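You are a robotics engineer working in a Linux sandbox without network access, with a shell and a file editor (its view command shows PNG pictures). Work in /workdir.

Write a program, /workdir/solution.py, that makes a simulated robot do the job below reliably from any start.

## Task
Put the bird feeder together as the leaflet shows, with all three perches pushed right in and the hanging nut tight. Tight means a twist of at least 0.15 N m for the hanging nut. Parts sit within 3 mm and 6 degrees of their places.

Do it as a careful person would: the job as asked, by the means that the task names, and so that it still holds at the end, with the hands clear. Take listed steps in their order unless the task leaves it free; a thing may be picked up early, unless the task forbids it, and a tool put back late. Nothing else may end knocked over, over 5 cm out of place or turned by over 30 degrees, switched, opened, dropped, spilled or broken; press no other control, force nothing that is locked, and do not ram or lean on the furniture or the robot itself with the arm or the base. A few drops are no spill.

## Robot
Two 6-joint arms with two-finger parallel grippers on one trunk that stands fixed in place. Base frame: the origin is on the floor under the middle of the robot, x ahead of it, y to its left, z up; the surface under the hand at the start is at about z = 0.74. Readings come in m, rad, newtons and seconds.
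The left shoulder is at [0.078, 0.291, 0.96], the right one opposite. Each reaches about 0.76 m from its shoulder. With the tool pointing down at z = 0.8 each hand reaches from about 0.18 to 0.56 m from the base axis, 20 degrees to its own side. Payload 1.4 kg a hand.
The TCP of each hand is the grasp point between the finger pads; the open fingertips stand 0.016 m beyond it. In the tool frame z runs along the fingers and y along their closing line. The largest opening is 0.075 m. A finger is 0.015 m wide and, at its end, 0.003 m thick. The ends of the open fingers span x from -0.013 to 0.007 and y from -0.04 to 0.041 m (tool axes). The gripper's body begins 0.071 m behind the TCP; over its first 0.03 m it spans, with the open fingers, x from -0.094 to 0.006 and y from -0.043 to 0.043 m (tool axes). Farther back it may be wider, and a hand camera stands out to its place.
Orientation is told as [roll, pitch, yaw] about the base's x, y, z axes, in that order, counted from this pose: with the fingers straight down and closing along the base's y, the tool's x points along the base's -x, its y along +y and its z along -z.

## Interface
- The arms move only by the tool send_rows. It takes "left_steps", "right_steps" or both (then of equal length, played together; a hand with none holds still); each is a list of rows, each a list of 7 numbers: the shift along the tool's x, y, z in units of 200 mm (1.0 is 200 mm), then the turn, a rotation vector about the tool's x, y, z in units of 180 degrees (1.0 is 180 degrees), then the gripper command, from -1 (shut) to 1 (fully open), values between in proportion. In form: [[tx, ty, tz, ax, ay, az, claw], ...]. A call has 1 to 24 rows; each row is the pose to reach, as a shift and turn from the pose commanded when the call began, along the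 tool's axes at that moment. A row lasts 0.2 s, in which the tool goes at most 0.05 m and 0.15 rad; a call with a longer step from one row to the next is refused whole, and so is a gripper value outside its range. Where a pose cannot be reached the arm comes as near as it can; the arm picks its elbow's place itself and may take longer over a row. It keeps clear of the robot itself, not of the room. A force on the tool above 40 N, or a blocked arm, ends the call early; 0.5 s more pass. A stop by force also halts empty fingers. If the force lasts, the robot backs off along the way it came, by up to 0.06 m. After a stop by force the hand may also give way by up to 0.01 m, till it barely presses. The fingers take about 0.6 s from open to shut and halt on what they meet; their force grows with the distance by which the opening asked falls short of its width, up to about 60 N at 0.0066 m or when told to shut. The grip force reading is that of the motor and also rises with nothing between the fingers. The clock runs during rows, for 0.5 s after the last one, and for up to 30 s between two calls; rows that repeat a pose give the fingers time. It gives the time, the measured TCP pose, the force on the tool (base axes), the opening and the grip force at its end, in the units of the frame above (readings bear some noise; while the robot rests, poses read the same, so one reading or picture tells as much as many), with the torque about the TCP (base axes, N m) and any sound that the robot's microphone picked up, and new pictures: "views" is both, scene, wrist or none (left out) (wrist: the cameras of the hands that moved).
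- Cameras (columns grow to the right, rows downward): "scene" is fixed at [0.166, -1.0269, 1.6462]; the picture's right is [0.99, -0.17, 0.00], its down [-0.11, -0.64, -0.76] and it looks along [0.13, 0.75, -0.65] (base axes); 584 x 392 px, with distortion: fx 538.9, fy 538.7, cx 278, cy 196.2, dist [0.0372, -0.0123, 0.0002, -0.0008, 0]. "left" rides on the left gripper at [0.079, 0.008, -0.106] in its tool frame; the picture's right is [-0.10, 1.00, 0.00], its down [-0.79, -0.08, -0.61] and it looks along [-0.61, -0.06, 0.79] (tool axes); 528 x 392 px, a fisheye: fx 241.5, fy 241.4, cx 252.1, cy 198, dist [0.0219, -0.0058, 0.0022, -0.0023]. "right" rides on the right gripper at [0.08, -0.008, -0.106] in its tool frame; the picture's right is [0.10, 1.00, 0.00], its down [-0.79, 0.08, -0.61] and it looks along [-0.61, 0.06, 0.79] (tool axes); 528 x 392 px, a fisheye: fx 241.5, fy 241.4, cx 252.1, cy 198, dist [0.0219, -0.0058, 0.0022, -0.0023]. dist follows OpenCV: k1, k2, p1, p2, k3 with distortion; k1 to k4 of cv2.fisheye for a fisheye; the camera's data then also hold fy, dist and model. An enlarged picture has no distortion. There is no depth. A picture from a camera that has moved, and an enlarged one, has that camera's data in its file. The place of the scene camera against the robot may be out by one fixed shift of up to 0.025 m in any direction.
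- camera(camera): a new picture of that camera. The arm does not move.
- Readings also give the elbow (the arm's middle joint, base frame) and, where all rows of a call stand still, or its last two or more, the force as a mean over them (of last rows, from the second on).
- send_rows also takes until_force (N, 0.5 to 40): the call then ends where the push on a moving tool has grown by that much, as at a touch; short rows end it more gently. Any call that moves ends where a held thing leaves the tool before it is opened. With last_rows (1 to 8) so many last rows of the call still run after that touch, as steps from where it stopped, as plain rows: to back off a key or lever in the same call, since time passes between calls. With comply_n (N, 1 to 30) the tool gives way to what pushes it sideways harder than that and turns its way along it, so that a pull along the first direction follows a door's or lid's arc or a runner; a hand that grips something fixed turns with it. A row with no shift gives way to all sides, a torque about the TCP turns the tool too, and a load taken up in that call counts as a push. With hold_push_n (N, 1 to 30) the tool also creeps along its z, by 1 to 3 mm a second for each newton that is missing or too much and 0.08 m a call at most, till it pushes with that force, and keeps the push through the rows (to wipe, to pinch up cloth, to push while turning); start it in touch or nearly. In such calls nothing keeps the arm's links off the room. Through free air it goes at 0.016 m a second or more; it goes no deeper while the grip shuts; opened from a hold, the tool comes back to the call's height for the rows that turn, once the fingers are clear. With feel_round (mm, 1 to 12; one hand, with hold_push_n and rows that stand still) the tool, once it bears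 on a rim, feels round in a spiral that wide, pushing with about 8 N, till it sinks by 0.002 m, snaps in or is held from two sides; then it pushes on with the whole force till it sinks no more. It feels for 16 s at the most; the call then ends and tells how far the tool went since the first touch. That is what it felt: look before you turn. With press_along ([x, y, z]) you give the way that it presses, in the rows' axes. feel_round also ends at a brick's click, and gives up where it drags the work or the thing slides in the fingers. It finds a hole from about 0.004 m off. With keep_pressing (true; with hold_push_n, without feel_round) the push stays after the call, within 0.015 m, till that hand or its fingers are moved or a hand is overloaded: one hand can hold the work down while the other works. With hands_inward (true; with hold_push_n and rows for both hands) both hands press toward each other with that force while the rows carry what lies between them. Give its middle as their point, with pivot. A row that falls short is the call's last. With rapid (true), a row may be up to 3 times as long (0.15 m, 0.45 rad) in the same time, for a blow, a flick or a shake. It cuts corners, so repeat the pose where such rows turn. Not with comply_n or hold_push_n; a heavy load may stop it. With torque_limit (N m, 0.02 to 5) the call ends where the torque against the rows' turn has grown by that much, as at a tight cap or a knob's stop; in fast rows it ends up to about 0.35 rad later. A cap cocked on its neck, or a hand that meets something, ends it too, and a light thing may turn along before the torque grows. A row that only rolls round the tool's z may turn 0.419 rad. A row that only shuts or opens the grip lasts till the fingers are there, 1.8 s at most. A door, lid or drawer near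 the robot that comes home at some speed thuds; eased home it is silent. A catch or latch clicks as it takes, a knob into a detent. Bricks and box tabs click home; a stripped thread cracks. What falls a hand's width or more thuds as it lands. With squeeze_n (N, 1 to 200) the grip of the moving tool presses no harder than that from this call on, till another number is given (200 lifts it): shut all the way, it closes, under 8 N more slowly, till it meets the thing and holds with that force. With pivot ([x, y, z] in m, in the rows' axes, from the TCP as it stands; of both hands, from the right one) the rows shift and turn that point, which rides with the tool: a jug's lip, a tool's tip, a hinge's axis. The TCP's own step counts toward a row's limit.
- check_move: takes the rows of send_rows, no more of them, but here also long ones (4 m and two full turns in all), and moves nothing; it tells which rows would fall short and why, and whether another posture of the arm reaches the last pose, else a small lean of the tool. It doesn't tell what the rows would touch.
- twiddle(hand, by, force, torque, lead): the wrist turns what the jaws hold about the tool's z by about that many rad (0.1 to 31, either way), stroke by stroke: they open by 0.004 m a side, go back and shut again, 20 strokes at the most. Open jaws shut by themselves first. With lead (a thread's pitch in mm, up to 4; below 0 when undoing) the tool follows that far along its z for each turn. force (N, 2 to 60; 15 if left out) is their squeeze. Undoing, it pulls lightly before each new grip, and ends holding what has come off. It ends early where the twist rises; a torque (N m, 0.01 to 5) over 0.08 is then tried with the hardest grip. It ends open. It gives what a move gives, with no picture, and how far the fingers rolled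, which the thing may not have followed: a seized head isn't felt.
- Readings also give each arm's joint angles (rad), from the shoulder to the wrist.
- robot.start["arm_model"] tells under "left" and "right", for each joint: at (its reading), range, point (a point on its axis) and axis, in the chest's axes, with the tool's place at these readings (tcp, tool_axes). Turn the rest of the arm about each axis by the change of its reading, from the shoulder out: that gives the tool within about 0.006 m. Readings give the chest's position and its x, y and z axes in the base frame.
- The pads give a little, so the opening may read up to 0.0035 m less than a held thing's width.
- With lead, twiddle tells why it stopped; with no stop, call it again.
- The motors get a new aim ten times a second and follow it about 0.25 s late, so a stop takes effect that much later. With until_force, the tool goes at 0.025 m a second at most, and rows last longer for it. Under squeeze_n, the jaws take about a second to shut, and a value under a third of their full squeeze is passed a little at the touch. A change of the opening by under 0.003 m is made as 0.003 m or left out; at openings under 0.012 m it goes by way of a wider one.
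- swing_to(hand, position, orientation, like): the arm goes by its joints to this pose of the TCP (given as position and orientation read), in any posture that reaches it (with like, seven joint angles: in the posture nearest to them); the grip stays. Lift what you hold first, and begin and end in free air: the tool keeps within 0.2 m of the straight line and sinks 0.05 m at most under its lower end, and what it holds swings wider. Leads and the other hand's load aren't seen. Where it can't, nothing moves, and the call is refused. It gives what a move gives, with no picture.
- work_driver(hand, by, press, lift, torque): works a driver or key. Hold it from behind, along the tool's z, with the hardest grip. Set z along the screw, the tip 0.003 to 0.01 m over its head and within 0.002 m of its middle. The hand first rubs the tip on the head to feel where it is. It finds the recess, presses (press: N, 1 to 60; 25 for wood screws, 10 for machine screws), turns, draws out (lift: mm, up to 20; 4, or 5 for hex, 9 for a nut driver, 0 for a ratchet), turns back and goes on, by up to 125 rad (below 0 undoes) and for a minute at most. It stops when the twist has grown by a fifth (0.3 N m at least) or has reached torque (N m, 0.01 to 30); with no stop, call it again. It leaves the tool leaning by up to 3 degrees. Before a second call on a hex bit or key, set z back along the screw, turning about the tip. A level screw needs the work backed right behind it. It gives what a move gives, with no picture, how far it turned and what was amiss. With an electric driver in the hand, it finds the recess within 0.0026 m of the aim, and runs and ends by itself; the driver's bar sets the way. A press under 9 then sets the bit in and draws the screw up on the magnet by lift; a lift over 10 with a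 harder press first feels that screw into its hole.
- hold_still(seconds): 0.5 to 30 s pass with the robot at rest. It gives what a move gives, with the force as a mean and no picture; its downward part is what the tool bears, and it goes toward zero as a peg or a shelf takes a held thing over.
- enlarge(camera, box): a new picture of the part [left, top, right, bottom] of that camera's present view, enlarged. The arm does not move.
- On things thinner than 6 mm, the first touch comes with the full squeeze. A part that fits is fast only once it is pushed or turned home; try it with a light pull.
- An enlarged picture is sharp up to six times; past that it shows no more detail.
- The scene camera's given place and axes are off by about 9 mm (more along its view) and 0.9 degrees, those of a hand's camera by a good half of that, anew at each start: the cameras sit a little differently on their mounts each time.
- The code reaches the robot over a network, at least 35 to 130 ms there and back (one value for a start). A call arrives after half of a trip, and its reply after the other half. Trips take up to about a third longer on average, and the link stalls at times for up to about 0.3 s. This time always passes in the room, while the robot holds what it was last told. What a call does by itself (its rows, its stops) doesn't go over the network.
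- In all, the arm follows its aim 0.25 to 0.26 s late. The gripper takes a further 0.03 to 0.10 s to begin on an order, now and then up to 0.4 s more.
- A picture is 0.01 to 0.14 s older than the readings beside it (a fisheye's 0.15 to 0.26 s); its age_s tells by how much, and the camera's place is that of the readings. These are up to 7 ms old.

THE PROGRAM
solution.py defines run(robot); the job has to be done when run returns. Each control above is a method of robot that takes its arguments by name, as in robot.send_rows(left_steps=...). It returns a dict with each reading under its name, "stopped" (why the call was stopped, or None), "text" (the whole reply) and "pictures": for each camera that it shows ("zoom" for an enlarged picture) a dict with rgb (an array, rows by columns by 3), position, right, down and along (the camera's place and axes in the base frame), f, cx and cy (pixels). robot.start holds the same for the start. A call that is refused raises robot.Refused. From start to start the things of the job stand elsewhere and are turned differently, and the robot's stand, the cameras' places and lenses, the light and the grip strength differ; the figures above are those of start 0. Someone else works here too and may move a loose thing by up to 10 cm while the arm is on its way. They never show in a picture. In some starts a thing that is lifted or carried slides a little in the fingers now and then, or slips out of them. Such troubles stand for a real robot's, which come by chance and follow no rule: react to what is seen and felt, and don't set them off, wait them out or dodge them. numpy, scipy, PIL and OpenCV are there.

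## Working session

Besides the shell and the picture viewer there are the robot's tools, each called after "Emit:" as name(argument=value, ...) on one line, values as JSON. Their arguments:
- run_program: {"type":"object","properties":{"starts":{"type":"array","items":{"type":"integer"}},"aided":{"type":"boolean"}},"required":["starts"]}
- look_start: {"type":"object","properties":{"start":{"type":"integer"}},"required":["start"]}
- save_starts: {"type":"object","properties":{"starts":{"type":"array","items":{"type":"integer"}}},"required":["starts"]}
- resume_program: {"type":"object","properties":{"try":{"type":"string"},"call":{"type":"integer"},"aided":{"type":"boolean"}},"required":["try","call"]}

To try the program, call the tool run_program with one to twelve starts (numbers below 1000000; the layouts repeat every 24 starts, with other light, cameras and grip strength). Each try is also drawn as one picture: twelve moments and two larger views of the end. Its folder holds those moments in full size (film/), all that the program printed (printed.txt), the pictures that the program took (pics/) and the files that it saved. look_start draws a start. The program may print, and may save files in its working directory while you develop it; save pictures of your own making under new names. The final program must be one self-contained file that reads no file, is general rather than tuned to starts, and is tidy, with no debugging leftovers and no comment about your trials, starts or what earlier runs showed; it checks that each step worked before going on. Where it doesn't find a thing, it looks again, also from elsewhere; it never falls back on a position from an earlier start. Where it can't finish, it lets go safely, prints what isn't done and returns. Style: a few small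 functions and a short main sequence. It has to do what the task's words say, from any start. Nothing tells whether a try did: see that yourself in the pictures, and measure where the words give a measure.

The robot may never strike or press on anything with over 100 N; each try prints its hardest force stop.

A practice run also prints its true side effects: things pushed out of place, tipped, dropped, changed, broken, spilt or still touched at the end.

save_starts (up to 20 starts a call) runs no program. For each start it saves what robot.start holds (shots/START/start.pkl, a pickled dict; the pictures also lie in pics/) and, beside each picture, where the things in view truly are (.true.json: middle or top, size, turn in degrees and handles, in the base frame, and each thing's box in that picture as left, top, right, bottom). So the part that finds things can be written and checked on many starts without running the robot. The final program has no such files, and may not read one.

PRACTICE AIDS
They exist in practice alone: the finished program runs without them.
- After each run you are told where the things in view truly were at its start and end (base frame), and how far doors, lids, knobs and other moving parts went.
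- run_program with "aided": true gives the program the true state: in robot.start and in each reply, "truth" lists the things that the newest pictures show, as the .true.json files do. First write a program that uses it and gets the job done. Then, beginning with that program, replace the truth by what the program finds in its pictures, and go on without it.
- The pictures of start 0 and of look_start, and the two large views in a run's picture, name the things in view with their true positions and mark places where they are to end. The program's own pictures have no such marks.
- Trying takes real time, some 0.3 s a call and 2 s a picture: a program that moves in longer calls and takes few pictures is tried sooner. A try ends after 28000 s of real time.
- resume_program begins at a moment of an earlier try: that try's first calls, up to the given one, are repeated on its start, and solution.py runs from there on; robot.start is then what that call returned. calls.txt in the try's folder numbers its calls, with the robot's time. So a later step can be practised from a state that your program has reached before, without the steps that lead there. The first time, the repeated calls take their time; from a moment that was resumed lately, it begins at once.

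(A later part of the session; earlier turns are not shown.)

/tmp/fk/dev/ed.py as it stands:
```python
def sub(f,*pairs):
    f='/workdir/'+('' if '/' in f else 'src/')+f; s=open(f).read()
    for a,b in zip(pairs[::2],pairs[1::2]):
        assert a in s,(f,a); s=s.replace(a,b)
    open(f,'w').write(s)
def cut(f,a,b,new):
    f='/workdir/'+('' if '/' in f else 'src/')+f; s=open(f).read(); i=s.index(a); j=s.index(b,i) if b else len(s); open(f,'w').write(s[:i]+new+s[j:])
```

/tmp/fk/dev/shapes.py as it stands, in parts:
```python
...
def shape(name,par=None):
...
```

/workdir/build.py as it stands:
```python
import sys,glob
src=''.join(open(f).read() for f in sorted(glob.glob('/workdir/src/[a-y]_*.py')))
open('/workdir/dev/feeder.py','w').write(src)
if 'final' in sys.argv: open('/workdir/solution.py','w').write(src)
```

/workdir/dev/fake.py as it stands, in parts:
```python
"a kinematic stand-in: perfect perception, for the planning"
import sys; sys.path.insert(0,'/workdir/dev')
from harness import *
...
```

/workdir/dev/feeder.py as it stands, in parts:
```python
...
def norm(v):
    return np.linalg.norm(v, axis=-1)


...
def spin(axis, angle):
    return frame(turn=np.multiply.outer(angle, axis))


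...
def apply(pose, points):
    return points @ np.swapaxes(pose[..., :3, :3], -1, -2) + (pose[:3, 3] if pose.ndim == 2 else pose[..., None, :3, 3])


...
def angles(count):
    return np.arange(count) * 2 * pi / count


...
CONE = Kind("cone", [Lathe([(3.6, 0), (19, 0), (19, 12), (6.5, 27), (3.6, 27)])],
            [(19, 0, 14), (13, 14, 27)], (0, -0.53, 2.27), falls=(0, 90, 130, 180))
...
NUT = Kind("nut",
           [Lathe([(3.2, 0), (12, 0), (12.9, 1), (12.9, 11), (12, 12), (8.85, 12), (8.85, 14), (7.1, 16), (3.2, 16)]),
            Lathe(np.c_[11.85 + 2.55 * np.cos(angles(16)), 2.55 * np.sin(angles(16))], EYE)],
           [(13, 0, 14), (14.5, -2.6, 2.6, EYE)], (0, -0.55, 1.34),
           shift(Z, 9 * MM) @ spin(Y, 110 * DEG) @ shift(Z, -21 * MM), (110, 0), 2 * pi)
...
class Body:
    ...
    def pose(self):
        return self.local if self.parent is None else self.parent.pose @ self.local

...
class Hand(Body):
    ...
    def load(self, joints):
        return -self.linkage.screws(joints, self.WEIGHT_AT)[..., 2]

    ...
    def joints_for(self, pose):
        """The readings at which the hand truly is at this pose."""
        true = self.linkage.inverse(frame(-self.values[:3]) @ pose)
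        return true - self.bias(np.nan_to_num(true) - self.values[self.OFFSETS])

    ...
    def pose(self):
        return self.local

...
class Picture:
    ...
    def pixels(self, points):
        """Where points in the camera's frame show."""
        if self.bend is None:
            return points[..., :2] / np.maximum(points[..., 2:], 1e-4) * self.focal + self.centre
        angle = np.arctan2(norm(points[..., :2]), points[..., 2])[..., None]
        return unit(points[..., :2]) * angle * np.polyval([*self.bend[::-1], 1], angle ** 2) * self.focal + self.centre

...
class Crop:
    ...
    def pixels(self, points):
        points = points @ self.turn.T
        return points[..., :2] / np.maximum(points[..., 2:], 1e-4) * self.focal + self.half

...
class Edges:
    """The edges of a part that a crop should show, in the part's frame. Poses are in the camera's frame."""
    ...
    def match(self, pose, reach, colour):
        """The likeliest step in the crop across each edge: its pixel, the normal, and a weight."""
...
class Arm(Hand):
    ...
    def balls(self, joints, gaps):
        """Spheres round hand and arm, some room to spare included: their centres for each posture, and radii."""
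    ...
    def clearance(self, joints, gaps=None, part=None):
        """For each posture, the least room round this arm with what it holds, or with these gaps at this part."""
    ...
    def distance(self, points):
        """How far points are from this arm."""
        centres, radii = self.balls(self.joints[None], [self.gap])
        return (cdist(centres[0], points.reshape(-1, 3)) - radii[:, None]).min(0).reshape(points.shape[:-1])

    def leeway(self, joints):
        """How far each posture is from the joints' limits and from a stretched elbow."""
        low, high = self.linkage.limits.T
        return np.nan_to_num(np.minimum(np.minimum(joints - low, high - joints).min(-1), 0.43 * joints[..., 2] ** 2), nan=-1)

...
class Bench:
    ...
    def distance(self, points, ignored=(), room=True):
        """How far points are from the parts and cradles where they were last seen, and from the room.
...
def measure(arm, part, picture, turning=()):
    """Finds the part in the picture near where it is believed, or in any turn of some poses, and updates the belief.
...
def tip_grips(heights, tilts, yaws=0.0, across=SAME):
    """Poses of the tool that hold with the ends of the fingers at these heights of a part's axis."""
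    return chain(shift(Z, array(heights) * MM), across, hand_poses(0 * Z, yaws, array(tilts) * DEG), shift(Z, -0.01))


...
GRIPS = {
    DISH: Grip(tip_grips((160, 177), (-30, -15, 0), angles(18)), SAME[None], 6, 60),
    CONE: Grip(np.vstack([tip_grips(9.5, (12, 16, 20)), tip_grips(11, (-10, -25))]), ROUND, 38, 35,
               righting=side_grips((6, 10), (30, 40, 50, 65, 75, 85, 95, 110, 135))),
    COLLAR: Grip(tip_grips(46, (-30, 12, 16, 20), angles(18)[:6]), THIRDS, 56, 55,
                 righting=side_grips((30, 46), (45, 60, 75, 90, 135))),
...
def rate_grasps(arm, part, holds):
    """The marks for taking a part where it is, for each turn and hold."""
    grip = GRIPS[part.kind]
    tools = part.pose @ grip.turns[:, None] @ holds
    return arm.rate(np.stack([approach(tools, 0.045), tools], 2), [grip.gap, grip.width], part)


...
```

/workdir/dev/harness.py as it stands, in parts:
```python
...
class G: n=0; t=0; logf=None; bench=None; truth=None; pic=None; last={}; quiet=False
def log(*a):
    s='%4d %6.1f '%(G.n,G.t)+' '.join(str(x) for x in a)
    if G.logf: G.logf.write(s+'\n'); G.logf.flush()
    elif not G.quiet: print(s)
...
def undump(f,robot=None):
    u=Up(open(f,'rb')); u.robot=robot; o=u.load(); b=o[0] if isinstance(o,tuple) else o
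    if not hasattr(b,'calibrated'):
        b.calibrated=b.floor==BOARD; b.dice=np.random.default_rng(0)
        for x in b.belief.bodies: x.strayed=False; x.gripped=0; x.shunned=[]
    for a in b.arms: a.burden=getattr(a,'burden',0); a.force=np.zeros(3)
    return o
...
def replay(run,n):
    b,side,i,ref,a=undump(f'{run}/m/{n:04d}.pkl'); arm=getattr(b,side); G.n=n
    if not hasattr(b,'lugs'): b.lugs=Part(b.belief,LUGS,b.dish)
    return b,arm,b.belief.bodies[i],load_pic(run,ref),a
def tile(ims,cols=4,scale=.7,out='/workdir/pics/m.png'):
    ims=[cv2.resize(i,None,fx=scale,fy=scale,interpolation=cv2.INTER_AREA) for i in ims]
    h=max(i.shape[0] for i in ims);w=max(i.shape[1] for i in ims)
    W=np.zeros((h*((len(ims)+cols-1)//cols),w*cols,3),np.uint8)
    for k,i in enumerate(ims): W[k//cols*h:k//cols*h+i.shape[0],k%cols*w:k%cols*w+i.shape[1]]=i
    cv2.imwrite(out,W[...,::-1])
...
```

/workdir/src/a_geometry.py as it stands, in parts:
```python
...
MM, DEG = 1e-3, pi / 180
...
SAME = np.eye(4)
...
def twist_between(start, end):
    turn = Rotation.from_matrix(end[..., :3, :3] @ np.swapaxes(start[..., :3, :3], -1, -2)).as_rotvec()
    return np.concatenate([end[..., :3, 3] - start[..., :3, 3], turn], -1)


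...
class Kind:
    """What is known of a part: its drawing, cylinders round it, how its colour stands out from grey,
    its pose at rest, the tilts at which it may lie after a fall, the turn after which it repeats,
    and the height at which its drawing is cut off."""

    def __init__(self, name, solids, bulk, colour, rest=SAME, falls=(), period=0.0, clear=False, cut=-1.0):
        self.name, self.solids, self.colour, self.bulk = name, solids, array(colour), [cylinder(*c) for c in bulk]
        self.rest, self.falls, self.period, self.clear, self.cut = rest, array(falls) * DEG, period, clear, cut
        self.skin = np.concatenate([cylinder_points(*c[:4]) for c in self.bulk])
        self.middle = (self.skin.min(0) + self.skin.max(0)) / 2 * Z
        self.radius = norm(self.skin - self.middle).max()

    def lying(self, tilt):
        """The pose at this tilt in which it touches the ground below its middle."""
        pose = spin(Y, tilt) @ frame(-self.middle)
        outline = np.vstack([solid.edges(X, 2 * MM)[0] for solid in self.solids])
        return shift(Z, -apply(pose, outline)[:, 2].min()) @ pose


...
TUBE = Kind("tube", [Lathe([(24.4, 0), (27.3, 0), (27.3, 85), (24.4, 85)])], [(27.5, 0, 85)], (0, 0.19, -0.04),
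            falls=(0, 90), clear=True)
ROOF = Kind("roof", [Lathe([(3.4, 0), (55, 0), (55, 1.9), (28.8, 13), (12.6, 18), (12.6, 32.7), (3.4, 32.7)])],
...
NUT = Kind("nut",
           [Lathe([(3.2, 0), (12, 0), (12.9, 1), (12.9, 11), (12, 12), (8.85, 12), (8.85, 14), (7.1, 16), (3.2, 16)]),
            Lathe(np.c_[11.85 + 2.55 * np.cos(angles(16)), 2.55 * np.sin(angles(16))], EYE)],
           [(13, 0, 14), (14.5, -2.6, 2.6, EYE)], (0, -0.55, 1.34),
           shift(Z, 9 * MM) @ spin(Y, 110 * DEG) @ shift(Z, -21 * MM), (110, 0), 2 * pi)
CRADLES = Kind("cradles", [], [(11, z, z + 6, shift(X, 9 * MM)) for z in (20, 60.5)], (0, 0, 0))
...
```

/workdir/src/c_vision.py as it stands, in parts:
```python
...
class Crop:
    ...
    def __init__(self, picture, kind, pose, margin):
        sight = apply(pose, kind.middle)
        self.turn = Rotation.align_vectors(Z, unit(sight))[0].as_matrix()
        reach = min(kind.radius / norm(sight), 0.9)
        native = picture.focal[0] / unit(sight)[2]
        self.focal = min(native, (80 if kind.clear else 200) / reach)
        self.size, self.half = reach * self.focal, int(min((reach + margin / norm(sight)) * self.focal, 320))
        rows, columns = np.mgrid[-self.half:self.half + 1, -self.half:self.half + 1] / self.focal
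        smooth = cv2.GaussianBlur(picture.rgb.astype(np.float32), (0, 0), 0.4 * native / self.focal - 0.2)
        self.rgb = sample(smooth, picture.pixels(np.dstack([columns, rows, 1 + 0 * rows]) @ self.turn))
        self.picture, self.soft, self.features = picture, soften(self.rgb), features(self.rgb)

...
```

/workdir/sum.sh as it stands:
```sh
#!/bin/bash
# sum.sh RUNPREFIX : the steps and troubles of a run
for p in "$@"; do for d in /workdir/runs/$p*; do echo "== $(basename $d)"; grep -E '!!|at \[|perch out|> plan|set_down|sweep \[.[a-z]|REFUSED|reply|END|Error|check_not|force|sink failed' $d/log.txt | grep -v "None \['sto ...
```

View /workdir/pics/m.png

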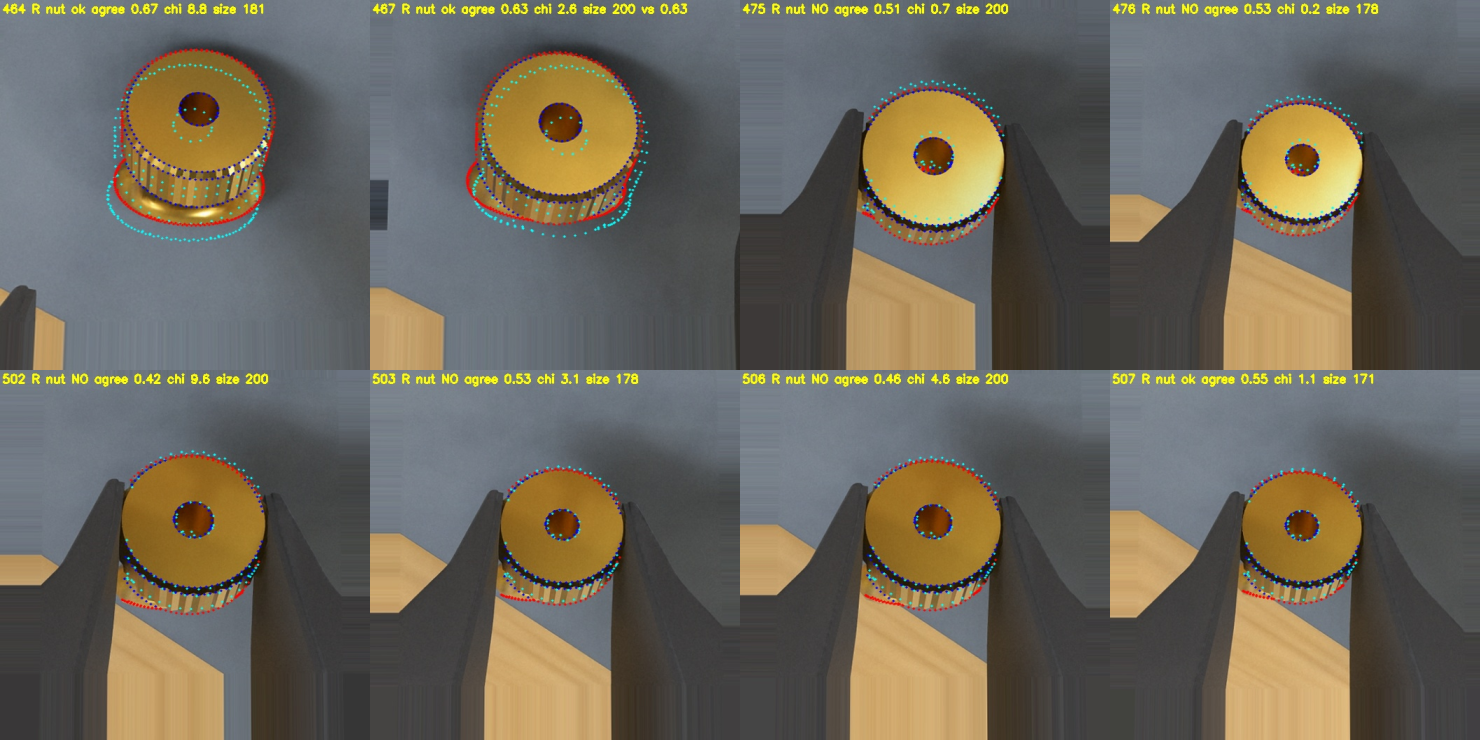

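```bash
cd /workdir; cat > /tmp/t1.py <<'E'
import sys; sys.path.insert(0,'/workdir/dev')
from harness import *
G.quiet=True
ims=[]
for run,n in (('27',475),('27',502),('36',500),('36',524),('36',495),('27',467)):
    b,arm,part,pic,a=replay('runs/081_start'+run,n)
    F.measure(arm,part,pic,*a); L=G.last; crop=L['crop']; pose=L['pose']
    e=Edges(crop,NUT,pose,L['hiding'],5); found,normals,w=e.match(pose,2,NUT.colour)
    px=crop.pixels(apply(pose,e.points)); miss=((px-found)*normals).sum(1)
    im=np.clip(crop.rgb,0,255).astype(np.uint8); k=2; im=cv2.resize(im,None,fx=k,fy=k,interpolation=cv2.INTER_CUBIC)
    for u,m,ww in zip(px,miss,w): cv2.circle(im,tuple(((u+.5)*k-.5).round().astype(int).tolist()),2,(0,255,0) if abs(m)<1.2 and ww>.5 else (255,0,0) if ww>.5 else (0,0,255),-1)
    c=len(im)//2; ims.append(im[max(c-350,0):c+350,max(c-350,0):c+350]); print(G.line, crop.focal/norm(apply(pose,NUT.middle))/1e3, len(px), e.outline.sum())
tile(ims,3,.7)
E
python3 /tmp/t1.py
```

```text
R nut NO agree 0.51 chi 0.7 size 200 8.041606477722471 307 127
R nut NO agree 0.42 chi 9.6 size 200 8.17330311364572 306 147
R nut NO agree 0.48 chi 1.9 size 200 8.110625182400335 304 124
R nut NO agree 0.39 chi 2.2 size 200 8.112804504478351 275 102
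R nut ok agree 0.63 chi 2.9 size 200 8.061408147997847 493 274
R nut ok agree 0.63 chi 2.6 size 200 vs 0.63 8.143456929536352 535 325
```

View /workdir/pics/m.png

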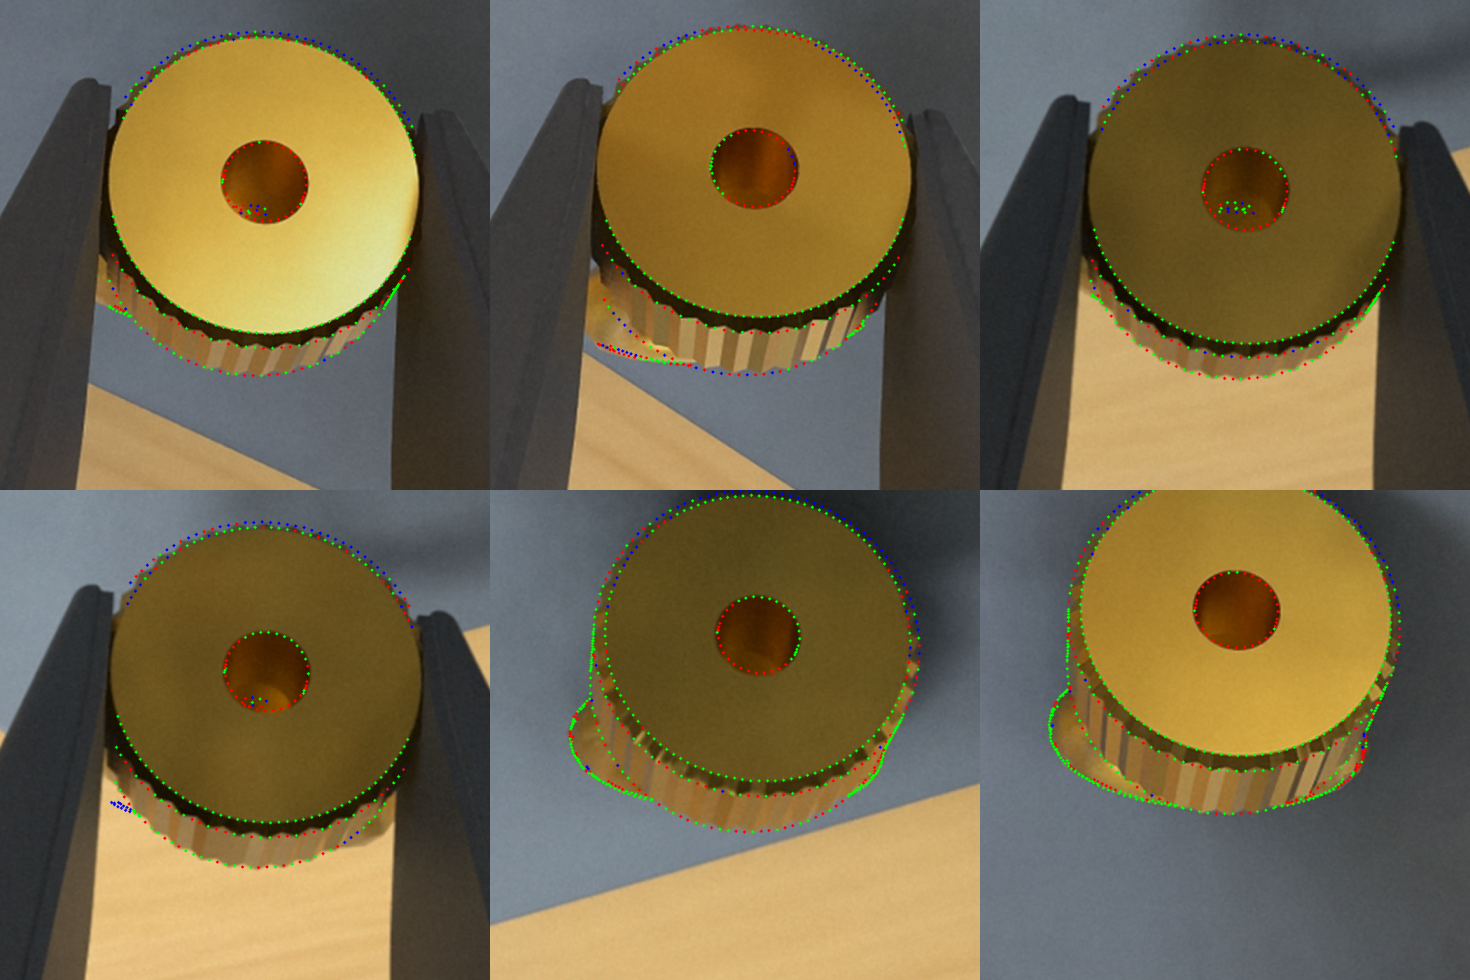

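```bash
cd /workdir; python3 - <<'E'
import sys; sys.path.insert(0,'dev')
from ed import *
sub('a_geometry.py','''    and the height at which its drawing is cut off."""

    def __init__(self, name, solids, bulk, colour, rest=SAME, falls=(), period=0.0, clear=False, cut=-1.0):''','''    the height at which its drawing is cut off, and the radius in pixels up to which that is true to it."""

    def __init__(self, name, solids, bulk, colour, rest=SAME, falls=(), period=0.0, clear=False, cut=-1.0, detail=200):''',
'''        self.skin = np.conc''','''        self.detail = detail
        self.skin = np.conc''','falls=(0, 90), clear=True)','falls=(0, 90), clear=True, detail=80)',
'[(3.2, 0), (12, 0), (12.9, 1), (12.9, 11), (12, 12), (8.85, 12), (8.85, 14), (7.1, 16), (3.2, 16)]','[(3.4, 0), (12, 0), (12.9, 1), (12.9, 11), (12, 12), (8.85, 12), (8.85, 14), (7.1, 16), (3.4, 16)]',
'(110, 0), 2 * pi)','(110, 0), 2 * pi, detail=130)')
sub('c_vision.py','(80 if kind.clear else 200) / reach','kind.detail / reach')
E
python3 build.py; cat > /tmp/t2.py <<'E'
import sys,re; sys.path.insert(0,'/workdir/dev')
from harness import *
G.quiet=True
for run in ('27','36','47'):
  for l in open('runs/081_start%s/log.txt'%run):
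    m=re.match(r' *(\d+) .* see . nut (ok|NO) agree ([\d.]+) chi ([\d.]+) size (\d+)',l)
    if m and int(m[5])>135:
        out=[]
        for det in (200,130,100):
            NUT.detail=det
            b,arm,part,pic,a=replay('runs/081_start'+run,int(m[1])); held=part.parent is arm
            F.measure(arm,part,pic,*a); L=G.last
            if det==200: P0=L['pose']
            d=twist_between(P0,L['pose'])*U
            out.append('%.2f %.1f/%.1f'%(L['agree'],norm(d[:2]),norm(np.cross(P0[:3,2],L['pose'][:3,2]))/DEG))
        print(run,m[1],'held' if held else '    ',m[2],m[3],'|',' | '.join(out))
E
python3 /tmp/t2.py | head -70
```

```text
27 464      ok 0.67 | 0.68 0.0/0.0 | 0.82 0.0/0.1 | 0.91 0.1/0.1
27 467      ok 0.63 | 0.65 0.0/0.0 | 0.74 0.0/0.1 | 0.89 0.1/0.2
27 475 held NO 0.51 | 0.56 0.0/0.0 | 0.61 0.0/0.4 | 0.88 0.0/0.8
27 476 held NO 0.53 | 0.56 0.0/0.0 | 0.84 0.0/0.6 | 0.89 0.0/0.9
27 480 held NO 0.48 | 0.51 0.0/0.0 | 0.59 0.0/0.4 | 0.64 0.0/0.5
27 481 held NO 0.52 | 0.50 0.0/0.0 | 0.68 0.0/0.1 | 0.81 0.0/0.3
27 495      ok 0.69 | 0.71 0.0/0.0 | 0.80 0.0/0.1 | 0.91 0.1/0.1
27 497      ok 0.69 | 0.71 0.0/0.0 | 0.78 0.0/0.1 | 0.85 0.0/0.1
27 502 held NO 0.42 | 0.48 0.0/0.0 | 0.64 0.0/0.3 | 0.71 0.1/0.2
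27 503 held NO 0.53 | 0.64 0.0/0.0 | 0.73 0.0/0.4 | 0.83 0.0/0.4
27 506 held NO 0.46 | 0.54 0.0/0.0 | 0.70 0.0/0.1 | 0.81 0.1/0.1
27 507 held ok 0.55 | 0.58 0.0/0.0 | 0.71 0.0/0.3 | 0.85 0.0/0.6
27 519      ok 0.77 | 0.78 0.0/0.0 | 0.86 0.0/0.0 | 0.91 0.1/0.1
27 523      ok 0.76 | 0.77 0.0/0.0 | 0.89 0.0/0.1 | 0.93 0.0/0.1
27 532 held ok 0.76 | 0.79 0.0/0.0 | 0.89 0.0/0.1 | 0.96 0.0/0.1
27 535 held ok 0.77 | 0.79 0.0/0.0 | 0.89 0.0/0.1 | 0.94 0.0/0.1
27 546      ok 0.80 | 0.80 0.0/0.0 | 0.89 0.0/0.0 | 0.96 0.0/0.0
27 549      ok 0.79 | 0.79 0.0/0.0 | 0.90 0.0/0.0 | 0.96 0.0/0.1
27 556 held ok 0.80 | 0.81 0.0/0.0 | 0.91 0.0/0.0 | 0.97 0.0/0.0
27 566 held ok 0.77 | 0.76 0.0/0.0 | 0.89 0.0/0.0 | 0.94 0.0/0.1
27 575      ok 0.75 | 0.75 0.0/0.0 | 0.76 0.0/0.1 | 0.80 0.0/0.3
27 583      ok 0.81 | 0.81 0.0/0.0 | 0.88 0.0/0.1 | 0.91 0.1/0.0
27 591      ok 0.62 | 0.62 0.0/0.0 | 0.71 0.1/0.2 | 0.78 0.3/0.6
27 747      ok 0.61 | 0.61 0.0/0.0 | 0.76 0.0/0.0 | 0.82 0.1/0.2
36 493      ok 0.73 | 0.74 0.0/0.0 | 0.79 0.0/0.0 | 0.88 0.1/0.1
36 495      ok 0.63 | 0.63 0.0/0.0 | 0.75 0.0/0.0 | 0.82 0.0/0.1
36 500 held NO 0.48 | 0.55 0.0/0.0 | 0.62 0.0/0.3 | 0.80 0.0/0.7
36 501 held NO 0.46 | 0.51 0.0/0.0 | 0.64 0.0/0.4 | 0.79 0.0/0.6
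36 504 held NO 0.53 | 0.55 0.0/0.0 | 0.68 0.0/0.5 | 0.84 0.0/0.9
36 505 held ok 0.55 | 0.56 0.0/0.0 | 0.67 0.0/0.3 | 0.80 0.0/0.9
36 517      ok 0.75 | 0.76 0.0/0.0 | 0.80 0.0/0.0 | 0.90 0.1/0.1
36 519      ok 0.64 | 0.65 0.0/0.0 | 0.76 0.0/0.1 | 0.84 0.0/0.1
36 524 held NO 0.39 | 0.30 0.0/0.0 | 0.45 0.1/4.8 | 0.48 0.2/7.4
36 525 held NO 0.40 | 0.40 0.0/0.0 | 0.55 0.0/0.6 | 0.58 0.1/0.5
36 528 held NO 0.36 | 0.32 0.0/0.0 | 0.39 0.0/2.3 | 0.43 0.1/6.4
36 529 held NO 0.53 | 0.51 0.0/0.0 | 0.74 0.0/0.4 | 0.79 0.0/0.3
36 541      ok 0.69 | 0.70 0.0/0.0 | 0.84 0.0/0.1 | 0.92 0.1/0.1
36 543      ok 0.60 | 0.62 0.0/0.0 | 0.75 0.0/0.0 | 0.83 0.0/0.1
36 550 held ok 0.56 | 0.59 0.0/0.0 | 0.66 0.1/0.2 | 0.69 0.1/0.4
36 553 held NO 0.38 | 0.39 0.0/0.0 | 0.48 0.0/3.9 | 0.50 0.1/3.5
36 554 held NO 0.47 | 0.48 0.0/0.0 | 0.59 0.0/0.7 | 0.50 0.0/2.9
36 565      ok 0.80 | 0.81 0.0/0.0 | 0.91 0.0/0.0 | 0.96 0.0/0.1
36 567      ok 0.79 | 0.78 0.0/0.0 | 0.90 0.0/0.0 | 0.96 0.0/0.1
36 572 held ok 0.81 | 0.81 0.0/0.0 | 0.91 0.0/0.0 | 0.94 0.0/0.1
36 584 held ok 0.81 | 0.81 0.0/0.0 | 0.92 0.0/0.0 | 0.95 0.0/0.1
36 593      ok 0.83 | 0.83 0.0/0.0 | 0.87 0.0/0.0 | 0.90 0.1/0.1
36 607      ok 0.76 | 0.76 0.0/0.0 | 0.84 0.0/0.0 | 0.88 0.0/0.0
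36 615      ok 0.66 | 0.67 0.0/0.0 | 0.81 0.0/0.1 | 0.86 0.1/0.2
36 764      NO 0.63 | 0.63 0.0/0.0 | 0.78 0.1/0.2 | 0.80 0.1/0.4
36 765      ok 0.73 | 0.72 0.0/0.0 | 0.79 0.0/0.1 | 0.82 0.0/0.2
47 532      ok 0.72 | 0.72 0.0/0.0 | 0.83 0.0/0.1 | 0.90 0.1/0.2
47 534      ok 0.66 | 0.66 0.0/0.0 | 0.78 0.1/0.1 | 0.85 0.1/0.2
47 540 held ok 0.63 | 0.63 0.0/0.0 | 0.78 0.0/0.2 | 0.86 0.0/0.3
47 551 held ok 0.61 | 0.61 0.0/0.0 | 0.75 0.0/0.2 | 0.86 0.0/0.2
47 563      ok 0.61 | 0.55 0.0/0.0 | 0.71 0.5/1.8 | 0.74 0.6/2.0
47 570      ok 0.71 | 0.71 0.0/0.0 | 0.79 0.1/0.4 | 0.79 0.1/0.4
47 712      ok 0.62 | 0.62 0.0/0.0 | 0.78 0.0/0.1 | 0.85 0.1/0.2
```

```bash
cd /workdir; sed -i 's/detail=130/detail=120/' src/a_geometry.py; python3 build.py; N=30 ./sum.sh 081_start46; grep -A14 'right base\|left base' runs/081_start46/log.txt | cut -c1-160 | head -24; cat shots/22/pics/*scene*.true.json | python3 -c "
import json,sys
d=json.load(sys.stdin); d=d if isinstance(d,list) else d.get('things',d)
for t in d: print(t.get('name'),t.get('centre'),t.get('tilt'))" | head -20; ls shots/22/pics
```

```text
== 081_start46
6  > sweep ['dish']
52  > sweep ['roof', 'collar', 'cone', 'tube', 'perch', 'perch', 'perch', 'nut']
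79  !! trouble: cannot pick up the fallen cone
79  at [('attempt', 2020), ('do_step', 2010), ('pick_up_fallen', 1694)]
88  !! trouble: cannot pick up the fallen cone
88  at [('attempt', 2020), ('do_step', 2010), ('pick_up_fallen', 1694)]
97  !! trouble: cannot pick up the fallen cone
97  at [('attempt', 2020), ('do_step', 2010), ('pick_up_fallen', 1694)]
106  !! trouble: cannot pick up the fallen cone
106  at [('attempt', 2020), ('do_step', 2010), ('pick_up_fallen', 1694)]
115  !! trouble: cannot pick up the fallen cone
115  at [('attempt', 2020), ('do_step', 2010), ('pick_up_fallen', 1694)]
124  !! trouble: cannot pick up the fallen cone
124  at [('attempt', 2020), ('do_step', 2010), ('pick_up_fallen', 1694)]
133  !! trouble: cannot pick up the fallen cone
133  at [('attempt', 2020), ('do_step', 2010), ('pick_up_fallen', 1694)]
134  !! not done: cone
135  END 301s {'send_rows': (32, 107), 'enlarge': (90, 110), 'camera': (13, 16)} cpu 53
 135  138.4    truth [('dish', 0.0, 0, 0)]
  69  134.0 left base [11.83  2.23 -0.4 ] off [-0.18 -0.75  0.2   3.59 -0.45  1.45] sd [0.45 0.45 0.5  0.36 0.12 0.38] sag [0.   2.32 0.67 2.53 3.55 0.  ] cam [
  69  134.0 right base [-11.98  -2.16   0.22] off [ 0.32 -0.14 -0.05 -1.79  1.    1.48] sd [0.45 0.29 0.47 0.32 0.1  0.34] sag [ 0.    0.11 -0.48  2.79  3.3   0
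  69  134.0 dish True [334.2 -67.9 840. ] z axis [ 0. -0.  1.] yaw -7.6
  69  134.0 roof True [ 450.9 -318.2  765.5] z axis [-0. -0.  1.] yaw -0.0
  69  134.0 collar True [482.1  54.2 778.5] z axis [ 0. -0.  1.] yaw 24.7
  69  134.0 cone True [207.7   9.6 761. ] z axis [-0.43  0.01  0.9 ] yaw 179.8
  69  134.0 tube True [465.1 177.2 791.5] z axis [0. 0. 1.] yaw 0.0
  69  134.0 perch True [ 317.5 -268.   761.6] z axis [-1.    0.   -0.01] yaw -0.3
  69  134.0 perch True [ 317.6 -387.9  762.1] z axis [-1.   -0.   -0.01] yaw 0.3
  69  134.0 perch True [ 317.6 -328.   761.7] z axis [-1.    0.   -0.01] yaw -0.0
  69  134.0 nut True [ 378.5 -428.3  757.5] z axis [-0.91 -0.2  -0.36] yaw 12.2
  69  134.0 board [[0.205, -0.515], [0.545, 0.325]]
  69  134.0 MARK s0 call 69
  71  138.4 see R dish ok agree 0.76 chi 2.3 size 200 [ 0.8  1.4 -1.7 -0.1  0.   0. ] 0.5s
  72  138.4 see R roof ok agree 0.75 chi 0.7 size 196 [ 0.2  0.2 -0.   0.1 -0.1  0.1] 0.5s
  73  138.4 see L collar ok agree 0.93 chi 4.1 size 120 [ 0.5 -0.1 -2.2  0.4  0.1  0. ] 0.4s
feeder dish [0.339, -0.063, 0.84] 0
seed cone [0.212, 0.014, 0.76] 26
port collar [0.496, 0.055, 0.778] 0
perch [0.321, -0.265, 0.763] 90
perch [0.321, -0.325, 0.763] 90
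perch [0.321, -0.385, 0.763] 90
seed tube [0.468, 0.177, 0.791] 0
feeder roof [0.456, -0.315, 0.765] 0
hanging nut [0.381, -0.425, 0.758] 110
bird feeder parts board [0.39, -0.095, 0.751] 0
bird feeder leaflet [0.694, 0.003, 0.873] 0
000_left.json
000_left.png
000_left.true.json
000_right.json
000_right.png
000_right.true.json
000_scene.json
000_scene.png
000_scene.true.json
```

View /workdir/runs/081_start46/film.png

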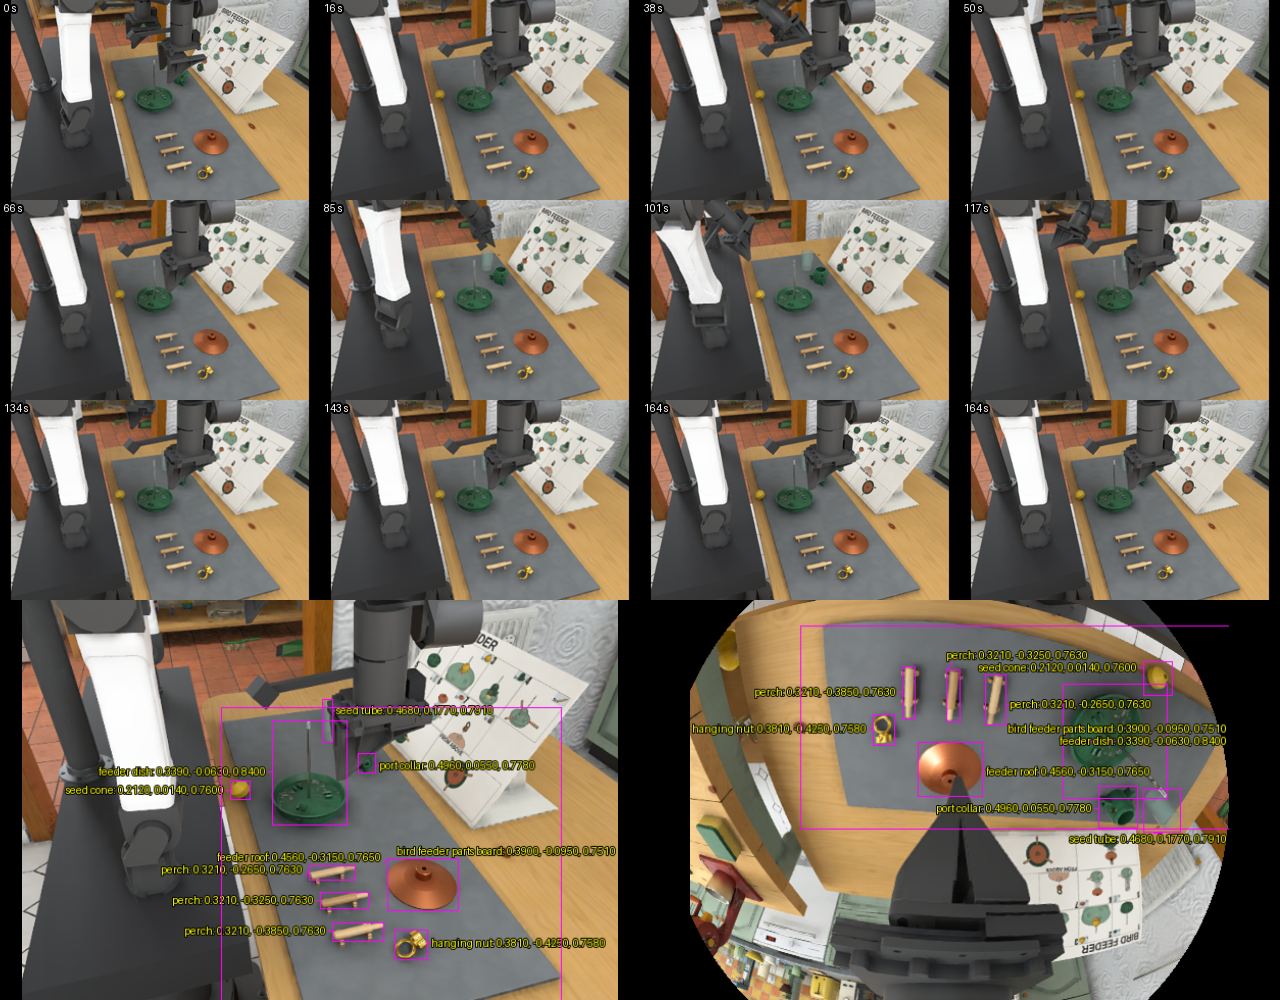

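```bash
cd /workdir; cat > /tmp/t3.py <<'E'
import sys,re; sys.path.insert(0,'/workdir/dev')
from harness import *
b,n,_=undump('runs/081_start46/ck_end.pkl')
part=b.cone; print(part.middle, part.pose[:3,2])
for arm in b.arms: arm.shunned=[]
g=GRIPS[CONE]
for arm in b.arms:
    m=rate_grasps(arm,part,g.righting); print(arm.side,m.max(0))
# wide search
hs=np.vstack([tip_grips((5,8,11),np.arange(-60,61,10),y) for y in (0,)])
turns=spin(Z,angles(36))
for arm in b.arms:
    tools=part.pose@turns[:,None]@hs
    J=arm.joints_for(tools.reshape(-1,4,4)); lee=arm.leeway(J); ok=lee>0.04
    cl=np.full(len(J),-1.); cl[ok]=arm.clearance(J[ok],[g.gap,g.width],part)
    cl2=np.full(len(J),-1.); cl2[ok]=arm.clearance(J[ok],[g.width+.012,g.width],part)
    for i in np.argsort(-cl)[:8]:
        t,h=np.unravel_index(i,tools.shape[:2]); T=tools[t,h]
        c,r=arm.balls(J[i][None],[g.gap,g.width]); d=b.distance(c,[part])[0]-r; k=d.argmin()
        print(arm.side,'turn',t*10,'h',(5,8,11)[h//13],'tilt',-60+10*(h%13),'lee %.2f cl %.1f %.1f'%(lee[i],cl[i]*1e3,cl2[i]*1e3),'z',T[:3,2],'y',T[:3,1],'ball',k,c[0,k].round(3).tolist(),r[k])
E
python3 /tmp/t3.py; cat dev/fake.py | cut -c1-220
```

```text
[0.21 0.01 0.76] [-0.43  0.    0.9 ]
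left [0. 0. 0. 0. 0. 0. 0. 0. 0. 0. 0. 0. 0. 0. 0. 0. 0. 0. 0. 0. 0. 0. 0. 0. 0. 0. 0. 0. 0. 0. 0. 0. 0. 0. 0. 0. 0. 0. 0. 0. 0.]
right [0. 0. 0. 0. 0. 0. 0. 0. 0. 0. 0. 0. 0. 0. 0. 0. 0. 0. 0. 0. 0. 0. 0. 0. 0. 0. 0. 0. 0. 0. 0. 0. 0. 0. 0. 0. 0. 0. 0. 0. 0.]
left turn 150 h 11 tilt 40 lee 0.46 cl 1.5 1.5 z [-0.17  0.33 -0.93] y [0.47 0.85 0.22] ball 51 [0.202, -0.007, 0.748] 0.003
left turn 220 h 11 tilt 40 lee 0.66 cl 1.4 1.4 z [-0.13 -0.4  -0.91] y [-0.56  0.78 -0.27] ball 23 [0.2, 0.029, 0.747] 0.003
left turn 220 h 11 tilt 50 lee 0.73 cl 1.3 1.3 z [-0.27 -0.48 -0.84] y [-0.56  0.78 -0.27] ball 23 [0.199, 0.028, 0.746] 0.003
left turn 210 h 11 tilt 40 lee 0.81 cl 1.2 1.2 z [-0.18 -0.31 -0.93] y [-0.43  0.88 -0.21] ball 23 [0.203, 0.031, 0.748] 0.003
left turn 210 h 11 tilt 50 lee 0.89 cl 1.1 1.1 z [-0.33 -0.37 -0.87] y [-0.43  0.88 -0.21] ball 23 [0.202, 0.03, 0.747] 0.003
left turn 200 h 11 tilt 40 lee 0.95 cl 1.1 1.1 z [-0.22 -0.21 -0.95] y [-0.28  0.95 -0.14] ball 23 [0.206, 0.032, 0.749] 0.003
left turn 200 h 11 tilt 50 lee 1.04 cl 1.0 1.0 z [-0.38 -0.25 -0.89] y [-0.28  0.95 -0.14] ball 23 [0.205, 0.032, 0.749] 0.003
left turn 190 h 11 tilt 50 lee 0.85 cl 0.8 0.8 z [-0.41 -0.12 -0.91] y [-0.13  0.99 -0.07] ball 23 [0.208, 0.032, 0.75] 0.003
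right turn 180 h 11 tilt 40 lee 0.69 cl 1.6 1.6 z [-0.25  0.01 -0.97] y [0.03 1.   0.01] ball 37 [0.211, -0.02, 0.752] 0.003
right turn 220 h 11 tilt 40 lee 0.15 cl 1.4 1.4 z [-0.13 -0.4  -0.91] y [-0.56  0.78 -0.27] ball 23 [0.2, 0.029, 0.747] 0.003
right turn 160 h 11 tilt 40 lee 0.93 cl 1.3 1.3 z [-0.21  0.23 -0.95] y [0.33 0.93 0.15] ball 51 [0.205, -0.008, 0.749] 0.003
right turn 210 h 11 tilt 40 lee 0.27 cl 1.3 1.3 z [-0.18 -0.31 -0.93] y [-0.43  0.88 -0.21] ball 23 [0.203, 0.031, 0.748] 0.003
right turn 170 h 11 tilt 40 lee 0.85 cl 1.1 1.1 z [-0.24  0.12 -0.96] y [0.18 0.98 0.08] ball 51 [0.208, -0.009, 0.751] 0.003
right turn 180 h 11 tilt 50 lee 0.53 cl 1.1 1.1 z [-0.42  0.02 -0.91] y [0.03 1.   0.01] ball 37 [0.21, -0.02, 0.752] 0.003
right turn 200 h 11 tilt 40 lee 0.40 cl 1.1 1.1 z [-0.22 -0.21 -0.95] y [-0.28  0.95 -0.14] ball 23 [0.206, 0.032, 0.749] 0.003
right turn 170 h 11 tilt 50 lee 0.71 cl 1.0 1.0 z [-0.4   0.15 -0.9 ] y [0.18 0.98 0.08] ball 51 [0.207, -0.009, 0.75] 0.003
"a kinematic stand-in: perfect perception, for the planning"
import sys; sys.path.insert(0,'/workdir/dev')
from harness import *
class Fake:
    class Refused(Exception): pass
    def __init__(s,n):
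        s.start=pickle.load(open(f'/workdir/shots/{n}/start.pkl','rb')); s.T={h:tool_pose(s.start,h) for h in('left','right')}; s.r=dict(s.start,stopped=None,text='',pictures={}); s.n=0; s.turns=0
    def send_rows(s,**k):
        for h in s.T:
            if h+'_steps' in k:
                R=array(k[h+'_steps']); P=frame(R[:,:3]*.2,R[:,3:6]*pi); d=twist_between(np.r_[SAME[None],P[:-1]],P)
                assert len(R)<=24 and norm(d[:,:3]).max()<.05 and norm(d[:,3:]).max()<.15,(len(R),d)
                arm=getattr(G.bench,h); s.T[h]=s.T[h]@P[-1]
                s.r[h+'_position']=s.T[h][:3,3]; s.r[h+'_orientation']=Rotation.from_matrix(s.T[h][:3,:3]@FINGERS_DOWN[:3,:3]).as_euler('xyz')
                if R[-1,6]>-1: s.r[h+'_finger_gap']=(R[-1,6]+1)/2*.075
                elif 'squeeze_n' in k:
                    near=[p for p in G.bench.parts if p.known and G.bench.distance(apply(arm.pose,Z[None]*.01),[q for q in G.bench.parts if q is not p],False)[0]<.002]
                    p=min(near,key=lambda p:p.kind.radius,default=None)
                    s.r[h+'_finger_gap']=0 if p is None else .005 if p.kind is NUT and p.parent is G.bench.dish else GRIPS[p.kind].width
                s.turns+='torque_limit' in k; s.r['stopped']='torque' if 'torque_limit' in k and s.turns>20 else None
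        return s.r
TILT={}
def truths(n):
    T={}
    for f in sorted(glob.glob(f'/workdir/shots/{n}/pics/*.true.json')):
        d=json.load(open(f)); d=d if isinstance(d,list) else d.get('things',d)
        for t in d: T.setdefault(t['name'].split()[-1],{})[tuple(t['centre'])]=t.get('yaw',0); TILT[t['name'].split()[-1]]=t.get('tilt',0)
    return T
def setup(n,seed=0):
    G.n=0; b=G.bench=Bench(Spy(Fake(n))); T=truths(n); dice=np.random.default_rng(n+100*seed); perch=sorted(T['perch'],key=lambda c:-c[1])
    for a in b.arms:
        a.friction=np.full(6,1e-9); a.values[a.OFFSETS]=dice.normal(0,1,6)*array([.5,.5,.5,3,1,2.5])*DEG; a.read(tool_pose(b.robot.start,a.side))
    for p in b.parts:
        c=perch[b.perches.index(p)] if p.kind is PERCH else list(T[p.kind.name])[0]; yaw=T[p.kind.name][c]*DEG
        p.rest(c[0],c[1],{PERCH:pi,NUT:yaw-pi/2}.get(p.kind,yaw),1)
    b.board=array([perch[0][0]+.069,perch[0][1]+.172])+np.outer((-.5,.5),BOARD_SIZE); b.calibrated=True
    for p in b.parts:
        if p.kind.rest is SAME and TILT[p.kind.name]>3:
            m=p.middle; p.local=frame((*m[:2],TABLE),Z*(pi if m[0]<b.board.mean(0)[0] else 0))@p.kind.lying(TILT[p.kind.name]*DEG); p.strayed=True
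    if seed:
        d=array([dice.uniform(-.022,.004),dice.uniform(-.015,.015),0]); b.board=b.board+d[:2]
        for p in b.parts: p.local=frame(d)@p.local
        for p in b.perches: p.local=frame(Z*dice.uniform(-.0035,.001))@p.local@shift(Z,.037)@spin(Y,dice.normal(0,1.5)*DEG)@shift(Z,-.037)
    for p,c in zip(b.perches,b.cradles): c.local=p.pose; c.known=True
    if seed and dice.uniform()<.6:
        p=[b.cone,b.collar,b.tube,b.roof,b.nut][dice.integers(5)]; s=spot_of(p.pose,p.kind)
        g=free_places(b,p,s+np.c_[dice.uniform(-.07,.07,(50,2)),dice.uniform(-1,1,50)])
        if len(g) and not p.strayed: p.local=g[0]
    b.belief.cov*=1e-2; return b
notes=[]
def wrapf(name,fmt):
    f=getattr(F,name)
    def g(*a,**k):
        t=time.time(); r=f(*a,**k); s=fmt(a,r,time.time()-t)
        if s: notes.append(s)
        return r
    setattr(F,name,g)
wrapf('set_down',lambda a,r,t:'[%s>%.2f,%.2f]'%(a[1].kind.name[:4],*a[1].pose[:2,3]))
wrapf('prepare',lambda a,r,t:'%s:%s%.2f%s'%(a[1].kind.name[:3],r[0].side[0].upper(),a[2](0)[0],'(%ds)'%t if t>20 else ''))
F.FEEDER_WEIGHT=0; F.look=lambda arm,part:True; F.find_lugs=lambda arm:None; F.follow_feeder=lambda arm:0.; F.print=lambda s:notes.append('!!'+s); G.moves=False; G.quiet=True
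def job(n,seed=0):
    b=setup(n,seed); notes.clear(); t=time.time()
    for step,part in F.steps(b)[:int(os.environ.get('STEPS',12))]:
        for b.good in (.15,.3):
            try:
                F.free_hands(b); [F.pick_up_fallen(b,p) for p in b.parts*3 if is_amiss(b,p)]; notes.extend(['turn:%.2f'%F.plan_turning(b)[0]] if step is F.tighten else []); dump(b,f'/tmp/fk_{n}.pkl'); getattr(F,step.__na
            except Trouble as e: notes.append('!!%s(%s)'%(e,traceback.extract_tb(e.__traceback__)[-3:][0].name))
        else: break
    else:
        try: F.free_hands(b)
        except Trouble as e: notes.append('!!end %s'%e)
    print(n,' '.join(notes),'| %d calls %ds'%(G.n,time.time()-t),flush=True)
if __name__=='__main__':
    for n in sys.argv[1:]: job(int(n)%24,int(n)//24)
```

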